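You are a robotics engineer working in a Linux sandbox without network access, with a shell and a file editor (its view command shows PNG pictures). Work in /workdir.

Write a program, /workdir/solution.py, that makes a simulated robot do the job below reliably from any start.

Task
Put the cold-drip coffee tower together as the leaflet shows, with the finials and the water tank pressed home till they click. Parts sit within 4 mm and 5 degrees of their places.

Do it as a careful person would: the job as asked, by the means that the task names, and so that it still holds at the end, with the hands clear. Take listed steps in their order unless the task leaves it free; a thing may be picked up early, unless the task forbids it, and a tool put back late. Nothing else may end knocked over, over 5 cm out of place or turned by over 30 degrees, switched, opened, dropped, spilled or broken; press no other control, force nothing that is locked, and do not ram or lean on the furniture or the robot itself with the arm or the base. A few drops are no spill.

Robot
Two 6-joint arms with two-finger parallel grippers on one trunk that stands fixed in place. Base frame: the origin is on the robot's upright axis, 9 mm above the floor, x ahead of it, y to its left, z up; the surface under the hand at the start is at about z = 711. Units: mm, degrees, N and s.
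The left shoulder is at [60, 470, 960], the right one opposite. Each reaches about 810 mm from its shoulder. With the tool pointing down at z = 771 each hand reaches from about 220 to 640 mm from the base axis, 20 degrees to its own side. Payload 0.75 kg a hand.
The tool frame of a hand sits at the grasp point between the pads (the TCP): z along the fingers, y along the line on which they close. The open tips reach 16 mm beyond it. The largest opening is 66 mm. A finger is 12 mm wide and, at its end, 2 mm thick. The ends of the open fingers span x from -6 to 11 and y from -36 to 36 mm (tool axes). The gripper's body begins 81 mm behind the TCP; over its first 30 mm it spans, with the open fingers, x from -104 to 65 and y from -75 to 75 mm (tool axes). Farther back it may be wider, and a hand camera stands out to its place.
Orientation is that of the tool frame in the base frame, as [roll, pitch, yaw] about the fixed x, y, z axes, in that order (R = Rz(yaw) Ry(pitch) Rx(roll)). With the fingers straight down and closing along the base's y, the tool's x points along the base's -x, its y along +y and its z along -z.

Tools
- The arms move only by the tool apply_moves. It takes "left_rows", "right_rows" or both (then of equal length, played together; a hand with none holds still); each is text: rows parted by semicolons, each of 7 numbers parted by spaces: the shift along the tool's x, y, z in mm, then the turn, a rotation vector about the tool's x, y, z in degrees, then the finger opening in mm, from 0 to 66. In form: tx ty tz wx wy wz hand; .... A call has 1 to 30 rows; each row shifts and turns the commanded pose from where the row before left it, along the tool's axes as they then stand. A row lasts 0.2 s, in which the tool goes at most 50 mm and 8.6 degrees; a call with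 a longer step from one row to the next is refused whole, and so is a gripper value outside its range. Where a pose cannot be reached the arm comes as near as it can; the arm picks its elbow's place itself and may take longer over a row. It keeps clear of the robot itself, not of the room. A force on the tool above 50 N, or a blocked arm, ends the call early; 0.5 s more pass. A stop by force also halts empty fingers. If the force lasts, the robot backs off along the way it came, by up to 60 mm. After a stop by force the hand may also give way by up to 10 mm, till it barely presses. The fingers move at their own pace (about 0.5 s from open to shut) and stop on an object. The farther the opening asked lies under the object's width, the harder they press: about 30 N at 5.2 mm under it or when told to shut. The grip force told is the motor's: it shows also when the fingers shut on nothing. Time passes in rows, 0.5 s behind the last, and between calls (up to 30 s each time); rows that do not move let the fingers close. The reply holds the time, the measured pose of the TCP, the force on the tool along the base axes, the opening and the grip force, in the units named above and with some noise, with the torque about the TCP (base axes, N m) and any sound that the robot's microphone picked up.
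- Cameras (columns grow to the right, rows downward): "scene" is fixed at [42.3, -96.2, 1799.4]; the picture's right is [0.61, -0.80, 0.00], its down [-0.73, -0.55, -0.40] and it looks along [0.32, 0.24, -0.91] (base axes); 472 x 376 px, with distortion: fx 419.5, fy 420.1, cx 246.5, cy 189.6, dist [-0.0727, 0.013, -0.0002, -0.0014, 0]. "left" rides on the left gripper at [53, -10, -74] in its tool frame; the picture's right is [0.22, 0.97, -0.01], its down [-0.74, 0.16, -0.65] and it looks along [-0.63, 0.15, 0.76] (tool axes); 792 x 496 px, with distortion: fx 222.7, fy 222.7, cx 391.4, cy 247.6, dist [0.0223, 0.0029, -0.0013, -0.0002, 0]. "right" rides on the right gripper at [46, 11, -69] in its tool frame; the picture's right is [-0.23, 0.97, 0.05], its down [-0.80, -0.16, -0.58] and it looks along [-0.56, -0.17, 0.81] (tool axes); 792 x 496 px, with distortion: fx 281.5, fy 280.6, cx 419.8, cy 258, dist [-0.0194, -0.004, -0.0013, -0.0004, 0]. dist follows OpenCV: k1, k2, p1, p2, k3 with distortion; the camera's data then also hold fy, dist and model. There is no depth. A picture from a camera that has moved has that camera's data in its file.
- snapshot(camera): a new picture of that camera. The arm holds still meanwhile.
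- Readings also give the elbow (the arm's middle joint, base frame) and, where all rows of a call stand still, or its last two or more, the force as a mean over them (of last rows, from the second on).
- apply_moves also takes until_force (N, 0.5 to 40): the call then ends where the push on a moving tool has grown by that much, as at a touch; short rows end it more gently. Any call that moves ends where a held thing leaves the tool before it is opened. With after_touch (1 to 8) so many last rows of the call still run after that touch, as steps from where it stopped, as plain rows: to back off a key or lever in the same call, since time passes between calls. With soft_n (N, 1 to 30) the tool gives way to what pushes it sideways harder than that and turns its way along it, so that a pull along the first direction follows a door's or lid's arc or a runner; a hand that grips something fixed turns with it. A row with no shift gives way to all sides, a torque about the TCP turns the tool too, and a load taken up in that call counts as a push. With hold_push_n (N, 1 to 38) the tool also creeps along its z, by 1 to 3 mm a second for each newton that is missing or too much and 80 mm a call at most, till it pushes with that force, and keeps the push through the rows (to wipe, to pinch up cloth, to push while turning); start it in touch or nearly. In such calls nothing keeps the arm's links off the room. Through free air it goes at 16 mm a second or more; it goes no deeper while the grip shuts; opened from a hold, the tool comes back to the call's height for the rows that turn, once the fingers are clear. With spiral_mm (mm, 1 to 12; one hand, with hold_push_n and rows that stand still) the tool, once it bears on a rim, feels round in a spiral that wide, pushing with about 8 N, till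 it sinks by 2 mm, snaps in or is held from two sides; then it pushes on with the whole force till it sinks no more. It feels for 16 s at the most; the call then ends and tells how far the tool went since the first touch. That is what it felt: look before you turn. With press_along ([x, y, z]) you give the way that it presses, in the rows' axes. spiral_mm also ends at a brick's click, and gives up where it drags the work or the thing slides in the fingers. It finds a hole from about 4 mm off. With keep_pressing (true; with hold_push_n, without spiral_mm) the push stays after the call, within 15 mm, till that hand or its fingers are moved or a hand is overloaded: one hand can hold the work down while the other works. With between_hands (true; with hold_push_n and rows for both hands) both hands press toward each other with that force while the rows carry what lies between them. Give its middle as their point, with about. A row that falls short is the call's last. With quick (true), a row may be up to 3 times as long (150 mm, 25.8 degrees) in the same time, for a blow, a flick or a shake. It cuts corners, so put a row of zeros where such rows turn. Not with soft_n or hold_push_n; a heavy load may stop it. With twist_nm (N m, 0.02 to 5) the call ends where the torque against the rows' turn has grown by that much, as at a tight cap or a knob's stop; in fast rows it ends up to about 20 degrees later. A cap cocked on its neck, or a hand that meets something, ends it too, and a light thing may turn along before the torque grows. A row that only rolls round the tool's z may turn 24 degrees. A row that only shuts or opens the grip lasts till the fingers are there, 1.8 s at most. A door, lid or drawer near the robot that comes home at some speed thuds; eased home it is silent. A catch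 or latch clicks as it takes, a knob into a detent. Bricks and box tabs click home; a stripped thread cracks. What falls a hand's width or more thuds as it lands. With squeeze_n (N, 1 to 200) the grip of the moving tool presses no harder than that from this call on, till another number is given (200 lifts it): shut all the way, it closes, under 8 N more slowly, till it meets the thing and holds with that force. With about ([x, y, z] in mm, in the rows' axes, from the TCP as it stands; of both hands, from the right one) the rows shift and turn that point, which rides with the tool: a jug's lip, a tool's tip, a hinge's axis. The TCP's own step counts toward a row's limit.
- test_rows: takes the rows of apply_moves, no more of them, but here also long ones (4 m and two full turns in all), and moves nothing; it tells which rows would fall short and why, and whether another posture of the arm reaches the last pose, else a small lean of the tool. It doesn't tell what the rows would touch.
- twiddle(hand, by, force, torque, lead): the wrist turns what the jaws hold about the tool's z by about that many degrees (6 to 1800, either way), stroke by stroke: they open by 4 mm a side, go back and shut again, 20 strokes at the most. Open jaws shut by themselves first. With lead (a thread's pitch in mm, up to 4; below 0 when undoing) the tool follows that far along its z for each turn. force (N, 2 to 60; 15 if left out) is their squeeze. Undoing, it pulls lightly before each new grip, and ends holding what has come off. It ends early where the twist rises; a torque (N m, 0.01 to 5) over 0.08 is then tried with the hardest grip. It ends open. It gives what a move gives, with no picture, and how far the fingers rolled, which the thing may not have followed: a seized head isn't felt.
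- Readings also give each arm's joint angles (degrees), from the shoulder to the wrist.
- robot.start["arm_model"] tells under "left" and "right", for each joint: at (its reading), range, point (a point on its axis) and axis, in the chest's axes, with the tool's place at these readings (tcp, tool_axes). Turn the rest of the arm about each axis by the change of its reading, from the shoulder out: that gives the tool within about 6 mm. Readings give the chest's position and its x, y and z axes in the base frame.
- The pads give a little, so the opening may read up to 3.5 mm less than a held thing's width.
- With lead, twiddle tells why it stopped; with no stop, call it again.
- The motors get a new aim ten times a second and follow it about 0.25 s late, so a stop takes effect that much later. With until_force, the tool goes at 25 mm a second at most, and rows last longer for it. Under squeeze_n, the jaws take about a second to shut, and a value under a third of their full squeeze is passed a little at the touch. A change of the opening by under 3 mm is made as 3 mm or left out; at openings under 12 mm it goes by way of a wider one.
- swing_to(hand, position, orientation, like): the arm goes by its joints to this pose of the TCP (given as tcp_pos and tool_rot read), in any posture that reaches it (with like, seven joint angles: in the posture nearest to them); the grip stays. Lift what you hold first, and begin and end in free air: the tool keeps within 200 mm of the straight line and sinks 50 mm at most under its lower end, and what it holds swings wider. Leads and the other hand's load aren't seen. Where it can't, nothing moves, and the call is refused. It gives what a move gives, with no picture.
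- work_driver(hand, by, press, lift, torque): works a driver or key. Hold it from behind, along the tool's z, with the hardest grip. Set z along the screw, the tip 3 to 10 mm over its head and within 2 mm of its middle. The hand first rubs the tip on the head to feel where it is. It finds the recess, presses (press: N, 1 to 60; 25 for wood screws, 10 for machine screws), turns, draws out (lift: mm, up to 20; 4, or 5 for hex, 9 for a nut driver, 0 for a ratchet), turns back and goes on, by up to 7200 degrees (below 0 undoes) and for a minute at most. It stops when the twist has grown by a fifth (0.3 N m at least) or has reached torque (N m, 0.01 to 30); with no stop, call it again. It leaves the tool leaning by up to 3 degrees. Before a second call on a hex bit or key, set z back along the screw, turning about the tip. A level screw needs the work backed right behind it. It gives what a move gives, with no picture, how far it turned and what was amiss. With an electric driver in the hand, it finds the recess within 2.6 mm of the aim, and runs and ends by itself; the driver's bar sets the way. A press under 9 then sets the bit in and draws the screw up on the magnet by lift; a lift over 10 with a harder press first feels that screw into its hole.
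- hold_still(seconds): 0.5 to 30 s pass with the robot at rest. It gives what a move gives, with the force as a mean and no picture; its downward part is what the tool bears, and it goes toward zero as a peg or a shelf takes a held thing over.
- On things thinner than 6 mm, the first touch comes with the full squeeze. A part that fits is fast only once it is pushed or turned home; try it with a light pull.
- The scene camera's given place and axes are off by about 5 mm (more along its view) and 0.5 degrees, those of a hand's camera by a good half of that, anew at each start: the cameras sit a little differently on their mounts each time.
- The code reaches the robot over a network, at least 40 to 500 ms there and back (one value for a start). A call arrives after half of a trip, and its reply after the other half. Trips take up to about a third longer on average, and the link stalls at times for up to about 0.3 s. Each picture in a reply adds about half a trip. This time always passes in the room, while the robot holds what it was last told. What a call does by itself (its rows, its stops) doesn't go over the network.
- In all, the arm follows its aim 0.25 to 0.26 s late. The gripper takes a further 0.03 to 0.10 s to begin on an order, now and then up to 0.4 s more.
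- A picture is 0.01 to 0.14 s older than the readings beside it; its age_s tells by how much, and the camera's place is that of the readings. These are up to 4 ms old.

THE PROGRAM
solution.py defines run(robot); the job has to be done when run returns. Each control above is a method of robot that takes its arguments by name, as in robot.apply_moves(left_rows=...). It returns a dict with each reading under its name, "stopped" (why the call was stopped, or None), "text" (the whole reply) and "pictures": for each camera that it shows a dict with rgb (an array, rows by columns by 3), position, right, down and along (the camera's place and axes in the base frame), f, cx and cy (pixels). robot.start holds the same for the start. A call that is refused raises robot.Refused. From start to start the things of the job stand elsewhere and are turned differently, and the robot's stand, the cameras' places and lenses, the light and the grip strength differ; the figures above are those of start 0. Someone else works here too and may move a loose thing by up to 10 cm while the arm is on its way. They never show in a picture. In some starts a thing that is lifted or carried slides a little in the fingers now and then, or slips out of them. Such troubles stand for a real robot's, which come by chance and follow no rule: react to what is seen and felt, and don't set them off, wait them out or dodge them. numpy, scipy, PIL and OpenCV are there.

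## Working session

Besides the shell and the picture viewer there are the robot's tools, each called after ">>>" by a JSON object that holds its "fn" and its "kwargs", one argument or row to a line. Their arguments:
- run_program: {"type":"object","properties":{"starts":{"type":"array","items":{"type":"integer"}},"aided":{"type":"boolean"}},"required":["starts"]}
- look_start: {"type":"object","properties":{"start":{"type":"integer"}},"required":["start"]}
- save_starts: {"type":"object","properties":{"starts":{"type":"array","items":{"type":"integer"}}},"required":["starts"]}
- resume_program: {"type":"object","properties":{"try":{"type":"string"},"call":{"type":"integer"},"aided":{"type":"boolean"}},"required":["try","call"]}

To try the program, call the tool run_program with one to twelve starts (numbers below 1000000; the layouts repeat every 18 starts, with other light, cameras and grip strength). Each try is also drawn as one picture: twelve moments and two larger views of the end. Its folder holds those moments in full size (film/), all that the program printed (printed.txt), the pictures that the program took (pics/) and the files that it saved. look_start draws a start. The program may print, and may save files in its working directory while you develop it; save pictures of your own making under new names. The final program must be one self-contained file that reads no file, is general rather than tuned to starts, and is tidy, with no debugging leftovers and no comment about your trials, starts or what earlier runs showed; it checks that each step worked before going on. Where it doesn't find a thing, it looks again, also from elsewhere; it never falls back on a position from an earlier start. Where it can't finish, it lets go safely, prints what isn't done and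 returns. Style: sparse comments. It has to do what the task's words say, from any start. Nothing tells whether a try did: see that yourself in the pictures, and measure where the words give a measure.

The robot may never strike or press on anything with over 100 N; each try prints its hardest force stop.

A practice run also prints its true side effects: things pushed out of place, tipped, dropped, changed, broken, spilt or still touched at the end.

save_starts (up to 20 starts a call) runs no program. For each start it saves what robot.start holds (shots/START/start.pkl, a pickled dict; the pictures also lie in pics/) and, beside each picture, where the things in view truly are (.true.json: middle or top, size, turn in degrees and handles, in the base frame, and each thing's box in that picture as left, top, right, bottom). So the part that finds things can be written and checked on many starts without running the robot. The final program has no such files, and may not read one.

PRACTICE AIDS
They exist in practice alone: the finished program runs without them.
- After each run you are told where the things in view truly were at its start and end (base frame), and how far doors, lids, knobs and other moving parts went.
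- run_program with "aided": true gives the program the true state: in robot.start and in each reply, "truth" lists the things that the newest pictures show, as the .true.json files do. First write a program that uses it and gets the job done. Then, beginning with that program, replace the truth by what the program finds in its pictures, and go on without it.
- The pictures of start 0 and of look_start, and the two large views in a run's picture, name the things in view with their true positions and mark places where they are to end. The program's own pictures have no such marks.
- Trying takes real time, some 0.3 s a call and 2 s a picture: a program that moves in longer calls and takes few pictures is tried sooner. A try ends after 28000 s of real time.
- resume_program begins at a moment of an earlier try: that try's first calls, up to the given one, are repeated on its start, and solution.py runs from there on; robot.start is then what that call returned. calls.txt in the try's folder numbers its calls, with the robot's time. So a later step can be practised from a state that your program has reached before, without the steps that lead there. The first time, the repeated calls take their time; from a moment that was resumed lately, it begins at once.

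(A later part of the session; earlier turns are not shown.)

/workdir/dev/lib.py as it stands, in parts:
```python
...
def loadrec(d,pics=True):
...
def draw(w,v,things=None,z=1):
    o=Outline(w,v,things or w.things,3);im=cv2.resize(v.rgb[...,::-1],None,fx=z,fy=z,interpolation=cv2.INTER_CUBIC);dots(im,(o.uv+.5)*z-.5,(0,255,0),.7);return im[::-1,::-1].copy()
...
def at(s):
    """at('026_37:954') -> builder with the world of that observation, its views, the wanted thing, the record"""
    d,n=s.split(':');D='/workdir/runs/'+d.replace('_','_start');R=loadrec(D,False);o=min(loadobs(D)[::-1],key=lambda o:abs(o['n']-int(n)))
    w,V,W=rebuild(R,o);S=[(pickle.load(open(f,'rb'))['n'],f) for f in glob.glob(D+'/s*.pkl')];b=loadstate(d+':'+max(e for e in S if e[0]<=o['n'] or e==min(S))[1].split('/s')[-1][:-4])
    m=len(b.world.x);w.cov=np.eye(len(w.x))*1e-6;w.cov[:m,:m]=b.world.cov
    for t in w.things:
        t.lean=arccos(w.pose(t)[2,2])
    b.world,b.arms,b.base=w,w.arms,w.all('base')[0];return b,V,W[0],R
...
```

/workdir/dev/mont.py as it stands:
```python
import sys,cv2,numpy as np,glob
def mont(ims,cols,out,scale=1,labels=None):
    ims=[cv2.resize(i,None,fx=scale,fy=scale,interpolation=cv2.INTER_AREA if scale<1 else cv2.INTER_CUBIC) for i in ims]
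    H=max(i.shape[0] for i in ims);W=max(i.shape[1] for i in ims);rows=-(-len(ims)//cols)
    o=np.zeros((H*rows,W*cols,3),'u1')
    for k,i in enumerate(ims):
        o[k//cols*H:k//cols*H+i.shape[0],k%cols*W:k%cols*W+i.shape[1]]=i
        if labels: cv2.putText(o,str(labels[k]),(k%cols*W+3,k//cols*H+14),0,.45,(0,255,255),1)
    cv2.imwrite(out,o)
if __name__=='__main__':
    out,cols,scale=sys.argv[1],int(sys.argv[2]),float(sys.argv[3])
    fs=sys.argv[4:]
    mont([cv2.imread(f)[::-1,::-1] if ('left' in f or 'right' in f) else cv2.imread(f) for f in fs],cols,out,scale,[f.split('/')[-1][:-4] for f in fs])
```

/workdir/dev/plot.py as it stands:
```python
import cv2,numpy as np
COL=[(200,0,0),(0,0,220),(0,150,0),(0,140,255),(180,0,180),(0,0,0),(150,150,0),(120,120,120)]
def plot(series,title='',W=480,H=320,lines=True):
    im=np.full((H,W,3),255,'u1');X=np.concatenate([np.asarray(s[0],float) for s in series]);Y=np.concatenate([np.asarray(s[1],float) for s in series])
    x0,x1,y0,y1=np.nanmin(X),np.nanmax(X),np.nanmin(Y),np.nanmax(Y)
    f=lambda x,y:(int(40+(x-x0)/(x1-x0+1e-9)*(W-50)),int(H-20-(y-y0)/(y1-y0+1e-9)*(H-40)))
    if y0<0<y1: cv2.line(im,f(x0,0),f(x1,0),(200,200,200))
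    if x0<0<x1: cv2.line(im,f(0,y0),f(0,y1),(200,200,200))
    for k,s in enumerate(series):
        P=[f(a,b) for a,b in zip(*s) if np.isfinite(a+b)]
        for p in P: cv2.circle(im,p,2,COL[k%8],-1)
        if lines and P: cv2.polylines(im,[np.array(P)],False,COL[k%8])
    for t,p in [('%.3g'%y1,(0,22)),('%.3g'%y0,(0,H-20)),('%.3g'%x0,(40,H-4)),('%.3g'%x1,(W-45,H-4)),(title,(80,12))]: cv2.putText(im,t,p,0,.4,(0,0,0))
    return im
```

```bash
cd /workdir/dev && export OMP_NUM_THREADS=1 OPENBLAS_NUM_THREADS=1 && cat > tg2.py <<'E'
from lib import *
R=loadrec('/workdir/runs/031_start70',False);ims=[];L=[]
for n in (431,444,462,463,468,469):
    k,a,r=R[n];s=a['camera'];im=cv2.imdecode(r['pictures'][s]['rgb'],1)[...,::-1]
    ims.append(im[::-1,::-1][120:420,190:590].copy());L.append('%d %s'%(n,s))
mont(ims,3,'/workdir/v/a.png',1,L)
for n in range(459,468):
    if 'right_tcp_pos' in R[n][2]: print(n,R[n][2]['right_tcp_pos'],R[n][2]['right_tool_rot'])
E
python3 tg2.py; cd ..; for f in runs/02[1-8]*/log.txt runs/031*/log.txt; do sed -n '/SPREADER/,/SHORT POST/p' $f | grep "grip 6[2-9]" | sed "s#^#$f #" | cut -c6-120; done
```

```text
459 [356.6, 37.1, 940.7] [177.0, 21.4, -130.0]
460 [357.0, 37.5, 939.7] [177.0, 21.6, -130.0]
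461 [357.2, 37.9, 938.5] [176.9, 21.8, -130.0]
464 [357.1, 37.7, 937.8] [176.9, 21.8, -130.0]
465 [347.8, 26.3, 941.0] [176.8, 21.9, -130.1]
466 [345.2, 24.6, 975.3] [176.9, 21.2, -129.8]
467 [345.2, 24.6, 975.4] [176.9, 21.2, -129.8]
021_start18/log.txt 473/773   grip 63.5 of 63.9 [ 0.3  0.3 -0.   0.1  0.1 -0.4]
021_start23/log.txt 501/634   grip 64.1 of 64.4 [ 0.6 -0.6  0.4 -0.3  0.4 -0.1]
021_start24/log.txt 428/516   grip 64.0 of 64.1 [ 0.5 -0.3 -0.3  0.2 -0.  -0. ]
027_start42/log.txt 1094/1663   grip 64.1 of 64.0 [ 0.1  0.4 -0.7  0.1  0.1  0. ]
027_start52/log.txt 558/854   grip 64.6 of 64.6 [ 0.7  0.7 -0.7  0.  -0.2 -0.1]
027_start52/log.txt 618/959   grip 64.4 of 64.6 [ 0.3  0.4 -0.9 -0.3  0.2  0.1]
028_start54/log.txt 476/600   grip 63.7 of 64.0 [-0.6 -0.3 -0.8  0.3  0.  -0.1]
028_start59/log.txt 504/862   grip 64.0 of 64.3 [ 0.  -0.2  0.3 -0.1 -0.   0.3]
028_start60/log.txt 451/609   grip 64.1 of 64.0 [ 0.6  0.  -0.2 -0.1  0.  -0.3]
031_start70/log.txt 442/633   grip 64.6 of 64.6 [ 0.5  0.2 -0.1  0.1  0.3  0.5]
031_start72/log.txt 518/695   grip 63.6 of 64.0 [ 0.1 -0.4  0.9  0.1 -0.1 -0. ]
031_start78/log.txt 483/609   grip 64.0 of 64.1 [ 0.3  0.  -0.6 -0.   0.2 -0.1]
```

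View /workdir/v/a.png

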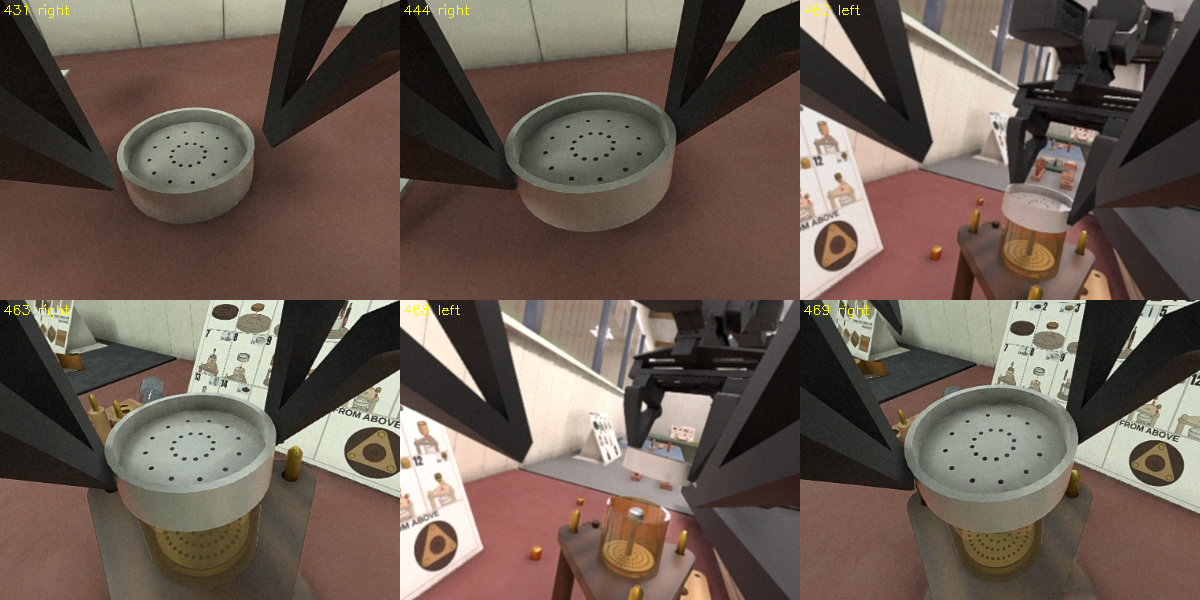

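```bash
cd /workdir; grep -h WIDTH runs/02[6-9]*/log.txt runs/031*/log.txt | awk '{print $3}' | sort -n | uniq -c | tr '\n' ' '; echo; sed -n '/ LID /,$p' runs/031_start78/log.txt | grep -v -E "inch|glide|near|searched" | cut -c1-170 | head -90
```

```text
     65 0.0       1 6.2       1 14.3       1 19.0 
1021/1268 LID right lean 50  cost 3.0 skew 0
1027/1268   obs lid 0.81 tower 1.00 
1029/1279   obs lid 0.83 tower 1.00 
1036/1286   grip 15.4 of 17.1 [-1.7  0.3 -0.3 -0.3  0.1  0. ]
1038/1288   obs lid 0.66 tower 1.00 
1038/1288   in hand [-1.4  0.1 -1.1 -0.3  0.7 -0. ]
1038/1288   to seat
1039/1291 DROP
1042/1294   WIDTH 0.0
1042/1294   LOST lid [ 391.4 -169.2 1103.5] right
1070/1294   examined lid 143:116/1.02 143:115/1.01 145:113/0.99 144:100/1.02 153:45/0.61 143:31/0.52 149:25/0.51 143:21/0.44
1070/1294   found lid [ 459.6 -163.5   15.6] [ 0.3 -0.5 -0.8]
1070/1294 LID right lean 100  cost 17.6 skew 0
1077/1294   obs lid 0.72 tower 1.00 
1079/1368   obs lid 0.13 tower 1.00 BAD
1079/1368   LOST lid [ 459.5 -164.   734.1] None
1102/1370   examined lid 143:145/1.25 143:143/1.23 143:142/1.23 140:121/1.19 143:71/0.78 156:70/0.89 155:70/0.85 143:52/0.63
1102/1370   found lid [ 454.5 -182.4   15.8] [ 0.5  0.3 -0.8]
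1102/1370 LID right lean 130  cost 11.7 skew 0
1109/1370   obs lid 1.05 tower 1.00 
1111/1426   obs lid 0.84 tower 1.00 
1115/1431 LID right lean 130  cost 13.5 skew 0
1117/1431   obs lid 0.10 tower 1.00 BAD
1117/1431   LOST lid [ 453.8 -183.1  734.5] None
1142/1441   examined lid 143:55/0.67 143:54/0.66 143:54/0.67 151:7/0.39 143:-2/0.32 145:-4/0.30 12:-5/0.30 162:-6/0.29
1142/1441   found lid [ 429.  -198.3   15.7] [-0.5 -0.3 -0.8]
1142/1441 LID right lean 100 up cost 11.9 skew 0
1149/1441   obs lid 0.77 tower 1.00 
1151/1501   obs lid 0.49 tower 1.00 BAD
1151/1501   LOST lid [ 429.9 -197.9  734.2] None
1192/1503   examined lid 142:48/0.62 143:47/0.62 143:42/0.59 150:7/0.39 143:-4/0.31 170:-5/0.29 10:-6/0.30 143:-7/0.29
1192/1503   found lid [ 441.4 -193.5   15.5] [-0.6 -0.2 -0.8]
1192/1503 LID right lean 130  cost 12.1 skew 0
1198/1503   obs lid 1.02 tower 1.00 
1200/1576   obs lid 0.26 tower 1.00 BAD
1200/1576   LOST lid [ 440.6 -194.7  734. ] None
1222/1579   examined lid 143:88/0.81 143:86/0.81 143:85/0.80 150:28/0.52 143:20/0.48 143:11/0.39 148:7/0.38 144:4/0.36
1222/1579   found lid [ 435.  -184.9   15.6] [-0.2 -0.6 -0.8]
1222/1579 LID right lean 100  cost 17.9 skew 0
1228/1579   obs lid 0.79 tower 1.00 
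1230/1626   obs lid 0.83 tower 1.00 
1233/1630 LID right lean 130  cost 11.6 skew 0
1236/1630   obs lid 0.59 tower 1.00 
1238/1641   obs lid 0.51 tower 1.00 
1241/1646 LID right lean 100  cost 18.5 skew 0
1244/1646   obs lid 0.03 tower 1.00 BAD
1244/1646   LOST lid [ 423.2 -192.7  734.7] None
1267/1656   examined lid 180:111/0.97 180:110/0.96 166:41/0.58 157:30/0.52 16:27/0.46 163:24/0.51 156:23/0.48 143:20/0.44
1267/1656   found lid [ 398.2 -184.3   14.9] [-0.  0. -1.]
1267/1656 LID right lean 160  cost 15.2 skew 0
1273/1656   obs lid 1.58 tower 1.00 
1275/1711   obs lid 1.51 tower 1.00 
1278/1716 LID right lean 150  cost 16.4 skew 0
1281/1716   obs lid 1.57 tower 1.00 
1283/1730   obs lid 1.60 tower 1.00 
1286/1734 LID right lean 170  cost 18.0 skew 0
1289/1734   obs lid 1.26 tower 1.00 
1291/1750   obs lid 1.44 tower 1.00 
1294/1754 LID right lean 150  cost 18.4 skew 0
1297/1754   obs lid 1.56 tower 1.00 
1299/1771   obs lid 1.58 tower 1.00 
1302/1776 LID right lean 140 up cost 19.2 skew 0
1306/1776   obs lid 0.27 tower 1.00 BAD
1306/1776   LOST lid [ 388.9 -196.5  733.5] None
1328/1797   examined lid 180:131/1.10 180:131/1.10 173:112/1.11 172:80/0.89 0:63/0.63 167:49/0.66 168:46/0.68 171:34/0.58
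1328/1797   found lid [ 383.8 -194.9   14.8] [ 0.  0. -1.]
1328/1797 TROUBLE the lid does not go into its place
```

```bash
cd /workdir; sed -n '/BEAKER/,/LONG POST/p' runs/031_start78/log.txt | grep -v -E "inch|glide|searched" | cut -c1-200 | head -30
```

```text
116/147 BEAKER left lean 20  cost 1.1 skew 0
123/147   obs beaker 0.06 tower 1.00 BAD
123/147   LOST beaker [333.3 490.8 757.9] None
127/168    near
133/168   examined beaker 180:141/0.74 2:130/0.76 0:129/0.70 0:126/0.69 177:102/0.68 180:23/0.40 90:14/0.38 16:10/0.37
133/168   found beaker [246.2 500.9  39.9] [-0.  0. -1.]
133/168 BEAKER left lean 140  cost 16.7 skew 0
134/198   swing STOP stopped (left hand): the force on the tool passed its limit at 53 N (the readings are from after the stop); the commanded pose is now the measured one [ 0.7  1.8  0.2 -1.5 -1.8  6
138/198   obs beaker 0.31 tower 1.00 BAD
138/198   LOST beaker [246.2 500.9 758.5] None
143/204    near
149/204   examined beaker 4:122/0.76 0:121/0.70 180:105/0.65 176:82/0.62 0:70/0.54 180:16/0.38 175:9/0.37 0:1/0.34
149/204   found beaker [240.8 527.6  34.9] [ 0. -0.  1.]
149/204 BEAKER left lean 20 up cost 2.0 skew 0
152/204   obs beaker 0.69 tower 1.00 
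152/204    near cup 0.27/99
154/237   obs beaker 0.63 tower 1.00 
154/237    near cup 0.23/78
165/248   grip 57.6 of 59.8 [ 0.1 -0.5  1.1  0.3 -0.1  0.3]
167/250   obs beaker 0.61 tower 1.00 
167/250   in hand [-0.5 -0.1  1.3  0.2 -0.2  0.2]
167/250   to seat
174/250   obs beaker 0.86 tower 1.00 
174/250   in hand [-0.4 -0.2  1.1  0.5 -0.1  0.3]
177/264   obs beaker 0.85 tower 1.01 
177/264   in hand [-0.5 -0.3  0.9  0.5 -0.2  0.3]
181/268   at 0 [ 0.8 -1.1 -0.7  0.   0.  -0.1]
183/268   obs beaker 0.76 tower 1.02 
183/268   in hand [-0.3 -0.3  0.9  0.4 -0.1  0.3]
183/268   seen at [ 0.8 -0.9 -0.6 -0.  -0.   0. ]
```

```bash
cd /workdir; awk -F/ '($1>=1102&&$1<=1115)||($1>=1267&&$1<=1303)' runs/031_start78/log.txt | grep -v -E "near|searched|examined" | cut -c1-260; grep "swing STOP" runs/031_start78/log.txt | cut -c150-; cd dev; cat > tg3.py <<'E'
from lib import *
R=loadrec('/workdir/runs/031_start78',False)
for n in range(130,139):
    k,a,r=R[n]
    if 'left_force' in r: print(n,k,a.get('hand'),a.get('position'),a.get('like'),r['left_tcp_pos'],r['left_joint angles'],r['left_force'])
ims=[];L=[]
for n in (1077,1079,1109,1111,1273,1275):
    b,V,t,R=at('031_78:%d'%n);v=V[0];im=draw(b.world,v,[t]);ims.append(im[100:496,130:660]);L.append(n)
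mont(ims,3,'/workdir/v/a.png',.8,L)
E
python3 tg3.py
```

```text
1102/1370   found lid [ 454.5 -182.4   15.8] [ 0.5  0.3 -0.8]
1102/1370 LID right lean 130  cost 11.7 skew 0
1109/1370   obs lid 1.05 tower 1.00 
1110/1426     glide [ 0.1  0.1  0.8 -0.1 -0.   0.2] [ 4.3  3.  -1.5] 
1111/1426   obs lid 0.84 tower 1.00 
1112/1428     glide [ 2.6  0.9  6.3  0.4 -0.3  0.4] [ 0.8 -0.5  7.4] 
1113/1429       inch [ -4.   -2.1 -14. ] step 6.0 owed 3.7 [ 5.   1.8 11. ] 
1114/1430       inch [ -2.4  -1.5 -14.2] step 6.0 owed 8.8 [6.9 4.7 5.4] 
1115/1431     glide [-5.3 -3.1 -9.  -1.   1.1 -0.3] [ 1.5  0.  -1.9] 
1115/1431 LID right lean 130  cost 13.5 skew 0
1267/1656   found lid [ 398.2 -184.3   14.9] [-0.  0. -1.]
1267/1656 LID right lean 160  cost 15.2 skew 0
1273/1656   obs lid 1.58 tower 1.00 
1274/1711     glide [ 1.   0.1  0.1  0.4 -0.   0.2] [1.3 2.1 1.5] 
1275/1711   obs lid 1.51 tower 1.00 
1276/1714     glide [ 5.   4.2 18.8  0.6 -1.3  0.4] [-9.3 -9.2 26.1] 
1277/1715       inch [ -4.2  -3.9 -29.1] step 6.0 owed 6.2 [ 0.1 -1.7 19.1] 
1278/1716     glide [-2.2 -0.1 -5.8  0.4  0.1 -0.3] [-0.5 -0.4  4.8] 
1278/1716 LID right lean 150  cost 16.4 skew 0
1281/1716   obs lid 1.57 tower 1.00 
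1282/1730     glide [-0.6 -1.2 -1.  -0.5 -0.  -0.2] [-0.4 -0.4  1.8] 
1283/1730   obs lid 1.60 tower 1.00 
1284/1732     glide [ 5.6  4.1 18.7  0.4 -1.4  0.3] [-8.9 -6.9 26.8] 
1285/1733       inch [ -5.3  -4.1 -28.4] step 6.0 owed 5.7 [-3.3 -1.3 39. ] 
1286/1734     glide [-1.5  0.3 -5.5  1.1  0.4 -0.8] [ 1.7 -0.5  5.4] 
1286/1734 LID right lean 170  cost 18.0 skew 0
1289/1734   obs lid 1.26 tower 1.00 
1290/1750     glide [ 0.8 -0.4 -0.5  0.4  0.1 -0.2] [ 3.1  3.8 -2.3] 
1291/1750   obs lid 1.44 tower 1.00 
1292/1752     glide [ 4.2  4.5 18.8  0.8 -1.1 -0.2] [-11.   -8.2  28.9] 
1293/1753       inch [ -4.1  -4.  -29. ] step 6.0 owed 6.3 [-0.1  0.2 20.1] 
1294/1754     glide [-2.2 -2.7 -5.3 -0.1  0.   0.3] [-2.3 -1.6  0. ] 
1294/1754 LID right lean 150  cost 18.4 skew 0
1297/1754   obs lid 1.56 tower 1.00 
1298/1771     glide [-0.4  0.3  0.7  0.1 -0.3 -0. ] [ 3.4  2.3 -2.5] 
1299/1771   obs lid 1.58 tower 1.00 
1300/1773     glide [ 4.6  4.4 19.1  1.2 -0.3 -0.6] [-9.6 -7.6 27.6] 
1301/1774       inch [ -4.8  -4.4 -28.8] step 6.0 owed 5.7 [-2.1 -3.6 39.9] 
1302/1776     glide [ 1.7 -1.2 -5.6 -0.1 -1.3  0.6] [1.8 3.4 6. ] 
1302/1776 LID right lean 140 up cost 19.2 skew 0
s now the measured one [ 0.7  1.8  0.2 -1.5 -1.8  6.6]
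131 swing_to left [276.07223458434646, 403.36222213664985, 887.4010923229021] [32.8103660062563, -1.331818547811923, 0.0, 131.79999170600203, -18.980801126301323, 70.09938448847673, 148.288963589422] [272.7, 405.8, 885.1] [32.6, -1.2, 0.0, 132.4, -18.8, 69.8, 148.1] [-3.9, 1.8, -0.5]
132 hold_still None None None [272.7, 405.9, 885.1] [32.6, -1.2, 0.0, 132.4, -18.8, 69.8, 148.1] [-2.2, 2.7, -0.7]
134 swing_to left [267.21924903064945, 512.4294633124822, 776.3665331907889] [-22.239745780804757, 26.099066523366687, 0.0, 126.94715114098393, 12.69822626589711, 63.124330566057964, 9.562915591329526] [262.5, 512.0, 785.7] [-21.4, 24.5, 0.0, 127.3, 11.2, 65.0, 16.2] [1.2, 1.3, -1.5]
135 swing_to left [267.23149726293315, 512.1890111203384, 843.7324753862889] [-22.17572757960083, 13.513267577327333, 0.0, 127.22061133675038, 11.771501464877943, 73.94145581748772, 12.390974816567237] [263.2, 510.6, 835.9] [-22.0, 15.4, 0.0, 127.3, 11.6, 73.6, 12.6] [0.5, 0.3, -4.0]
136 swing_to left [264.8023818955616, 511.0930523298782, 776.2367009123723] [-22.149745780804757, 26.099066523366687, 0.0, 127.30715114098393, 12.69822626589711, 63.124330566057964, 9.562915591329526] [266.1, 511.4, 787.0] [-22.1, 24.1, 0.0, 127.3, 12.6, 64.8, 12.3] [0.6, -1.0, 35.5]
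137 hold_still None None None [266.3, 511.4, 786.8] [-22.1, 24.1, 0.0, 127.3, 12.6, 64.7, 12.5] [0.6, -0.3, 36.2]
```

View /workdir/v/a.png

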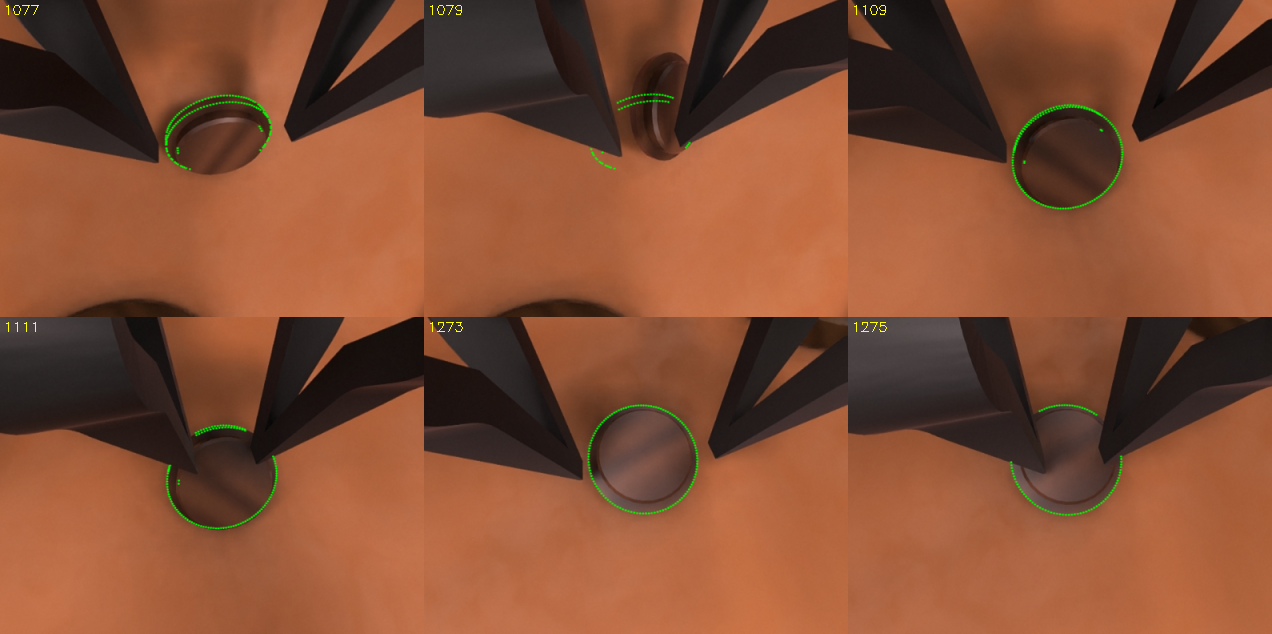

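```bash
cd /workdir; grep -h -E "examined (finial|beaker|cup|coaster|spreader|sieve)" runs/02[6-8]*/log.txt runs/031_start{71,72,76,83}/log.txt | awk '{$1="";$2="";print}' | cut -c1-90 | sort | awk 'NR%1==0' | head -64; cat dev/ed.py; sed -n '/^class Convex/,/^def /p' src/b_shapes.py | head -40
```

```text
  beaker 0:161/0.80 0:152/0.77 180:143/0.75 160:60/0.53 180:55/0.51 0:30/0.43 158:29/0.43 
  beaker 0:222/0.74 180:217/0.73 180:209/0.71 3:201/0.76 177:170/0.64 175:8/0.35 87:3/0.34
  beaker 5:252/0.79 0:244/0.71 178:230/0.69 180:194/0.64 180:187/0.62 168:57/0.44 11:49/0.
  beaker 88:319/1.02 90:315/1.01 90:254/0.90 90:253/0.90 86:237/0.94 93:176/0.79 90:161/0.
  coaster 0:120/1.11 0:120/1.11 4:12/0.42 90:-6/0.29 0:-6/0.30 90:-8/0.27 124:-17/0.20 155
  coaster 0:128/1.20 0:126/1.18 0:125/1.17 6:24/0.52 131:9/0.40 147:1/0.34 0:1/0.34 138:-0
  coaster 0:163/1.22 1:150/1.15 0:131/1.05 5:20/0.46 0:10/0.39 133:9/0.39 136:6/0.38 140:5
  coaster 0:81/1.24 0:79/1.22 1:79/1.22 116:19/0.58 137:17/0.54 10:17/0.57 136:5/0.41 148:
  coaster 0:88/1.23 0:87/1.21 12:32/0.70 149:8/0.43 125:7/0.41 0:4/0.38 116:2/0.35 10:1/0.
  coaster 1:75/1.18 0:74/1.17 0:74/1.17 122:16/0.53 2:14/0.51 139:8/0.42 149:6/0.42 0:5/0.
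  cup 90:105/0.72 90:103/0.71 86:73/0.65 90:56/0.57 90:54/0.56 90:38/0.50 90:38/0.47 77:20
  cup 90:74/0.69 90:72/0.68 90:66/0.71 88:63/0.70 90:61/0.68 90:56/0.59 91:52/0.67 90:47/0
  cup 90:88/0.89 90:87/0.89 94:63/0.80 90:40/0.58 96:14/0.44 90:13/0.42 108:5/0.37 133:1/0
  finial 0:25/1.22 0:25/1.22 4:22/1.26 90:20/0.90 91:17/0.90 90:17/0.83 168:15/0.84 90:13/
  finial 0:32/1.28 0:32/1.27 7:28/1.30 180:16/0.73 83:14/0.81 90:13/0.64 90:13/0.69 163:12
  finial 0:37/1.32 0:36/1.29 1:30/1.26 88:22/0.90 90:20/0.81 177:18/0.73 180:17/0.71 90:17
  finial 0:45/1.15 0:45/1.14 4:36/1.09 90:29/0.78 180:26/0.71 174:21/0.71 90:19/0.62 90:18
  finial 0:62/1.35 0:61/1.34 7:49/1.26 180:35/0.79 173:32/0.84 90:24/0.69 90:23/0.67 90:21
  finial 90:28/0.99 86:21/0.94 90:21/0.83 90:18/0.75 41:14/0.77 180:13/0.61 0:12/0.65 63:1
  finial 90:40/1.09 90:32/0.93 90:26/0.80 0:19/0.71 90:14/0.60 180:14/0.55 137:10/0.55 131
  finial 90:48/1.09 90:46/1.23 86:45/1.16 87:34/0.99 46:32/1.13 166:19/0.67 43:18/0.77 0:1
  finial 90:56/1.35 90:55/1.33 90:33/0.93 90:15/0.61 0:13/0.59 90:13/0.57 21:8/0.52 180:5/
  finial 90:57/1.37 90:56/1.35 90:39/1.02 27:24/0.90 90:17/0.67 75:12/0.60 0:12/0.57 90:9/
  finial 90:57/1.37 90:57/1.37 90:42/1.09 39:24/0.92 90:17/0.64 0:15/0.62 132:13/0.64 90:1
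  finial 90:58/1.38 90:57/1.38 90:42/1.08 30:23/0.87 147:16/0.66 90:13/0.58 180:10/0.49 0:
  finial 90:58/1.51 90:57/1.48 95:49/1.49 90:42/1.12 86:34/1.10 180:24/0.73 15:20/0.81 100
  finial 90:59/1.40 90:57/1.38 90:46/1.15 152:22/0.74 33:21/0.82 152:15/0.61 68:12/0.60 90
  finial 90:60/1.40 90:59/1.38 90:36/0.97 31:22/0.87 133:16/0.66 90:14/0.59 0:11/0.54 90:9
  finial 90:60/1.42 90:60/1.41 90:47/1.17 26:26/0.97 144:15/0.62 0:13/0.59 180:12/0.52 90:
  finial 90:60/1.43 90:60/1.43 90:40/1.04 132:16/0.66 42:15/0.69 0:13/0.59 180:12/0.53 90:
  finial 90:62/1.46 90:60/1.41 90:41/1.07 90:14/0.58 0:13/0.59 134:13/0.61 90:13/0.57 32:1
  finial 90:63/1.46 90:62/1.46 90:45/1.15 40:27/0.97 131:18/0.70 48:13/0.63 0:12/0.57 90:1
  finial 90:65/1.51 90:62/1.45 90:43/1.10 133:23/0.80 41:21/0.83 90:15/0.60 142:14/0.59 10
  finial 90:65/1.51 90:65/1.50 90:42/1.08 30:23/0.87 128:18/0.70 90:15/0.62 90:15/0.61 0:1
  finial 90:66/1.52 90:64/1.49 90:45/1.13 32:20/0.82 148:15/0.63 40:13/0.64 90:12/0.57 68:
  finial 90:66/1.53 90:64/1.50 90:45/1.13 27:23/0.88 131:15/0.64 180:12/0.53 90:11/0.53 0:
  sieve 0:135/0.99 0:135/0.99 1:134/0.99 111:9/0.39 122:1/0.34 111:1/0.34 120:0/0.34 122:-
  sieve 0:151/1.04 0:151/1.04 0:149/1.03 133:3/0.36 111:-2/0.32 128:-4/0.30 112:-5/0.30 11
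  sieve 0:153/1.03 0:152/1.03 1:136/0.95 111:2/0.35 114:1/0.34 107:-4/0.30 111:-5/0.30 111
  sieve 0:86/1.04 0:86/1.04 1:82/1.02 6:23/0.57 111:13/0.48 107:3/0.38 113:3/0.36 115:3/0.
  sieve 103:1/0.34 104:-3/0.30 24:-6/0.27 111:-8/0.25 111:-8/0.20 115:-8/0.17 111:-9/0.19 
  sieve 111:-0/0.00 0:-0/0.00 0:-0/0.00 111:-0/0.00 111:-0/0.00 111:-0/0.00 111:-0/0.00 11
  sieve 111:-0/0.00 0:-0/0.00 0:-0/0.00 111:-0/0.00 111:-0/0.00 111:-0/0.00 111:-0/0.00 11
  sieve 111:18/0.48 110:7/0.42 111:5/0.38 111:0/0.34 111:-5/0.28 70:-5/0.28 123:-6/0.28 13
  sieve 111:28/0.57 113:28/0.60 111:26/0.55 104:13/0.47 91:13/0.48 111:-0/0.33 31:-12/0.28
  sieve 111:41/0.66 111:40/0.66 110:38/0.64 102:26/0.62 111:20/0.57 111:19/0.50 102:17/0.5
  sieve 111:54/0.78 111:21/0.51 135:1/0.34 47:-4/0.30 137:-7/0.25 111:-7/0.27 122:-8/0.25 
  sieve 80:10/0.42 111:5/0.42 12:2/0.40 111:-0/0.33 111:-1/0.33 0:-2/0.31 111:-2/0.32 110:
  sieve 97:11/0.48 122:6/0.43 111:3/0.37 111:2/0.38 111:2/0.36 126:-0/0.33 111:-4/0.29 11:
  sieve 97:20/0.85 106:13/0.67 111:10/0.54 114:6/0.44 111:5/0.41 111:-2/0.31 122:-2/0.30 1
  spreader 0:229/1.09 2:195/1.09 180:192/1.32 180:190/1.32 176:105/0.98 170:-6/0.30 11:-8/
  spreader 0:232/1.18 180:172/1.31 180:172/1.30 52:29/0.47 38:14/0.40 180:10/0.39 177:1/0.
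  spreader 0:239/1.19 180:170/1.28 180:170/1.28 55:14/0.40 42:13/0.39 40:4/0.35 169:-5/0.3
  spreader 0:256/1.24 180:210/1.48 180:209/1.48 0:6/0.35 160:4/0.36 180:-5/0.30 153:-14/0.
  spreader 12:218/1.21 167:181/1.45 170:179/1.45 180:41/0.58 0:40/0.48 25:18/0.40 8:7/0.37
def P(f): return f if '/' in f else __import__('glob').glob('/workdir/src/%s_*.py'%f)[0]
def sub(f,a,b):
    f=P(f);s=open(f).read();assert s.count(a)==1,(f,a,s.count(a));open(f,'w').write(s.replace(a,b))
def cut(f,a,b,new):
    f=P(f);s=open(f).read();i=s.index(a);j=s.index(b,i) if b else len(s);open(f,'w').write(s[:i]+new+s[j:])
class Convex:
    def __init__(self, corners):
        self.corners = np.array(corners, float)
        self.planes = np.unique(ConvexHull(self.corners).equations.round(3), axis=0)
        self.middle = (self.corners.min(0) + self.corners.max(0)) / 2
        self.extent = norm(self.corners - self.middle).max()
        self.cloud = np.vstack([self.corners] + [segment(a, b, 20)[0] for a, b in itertools.combinations(self.corners, 2)])

    def distance(self, points):
        return (points @ self.planes[:, :3].T + self.planes[:, 3]).max(-1)

    def depth(self, eye, rays, margin):
        rate = rays @ self.planes[:, :3].T + 1e-9
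        t = (margin - self.planes[:, :3] @ eye - self.planes[:, 3]) / rate
        enter = np.where(rate < 0, t, 0).max(-1).clip(0)
        return np.where(enter < np.where(rate > 0, t, np.inf).min(-1), enter, 1e4)


def block(x, y, z):
```

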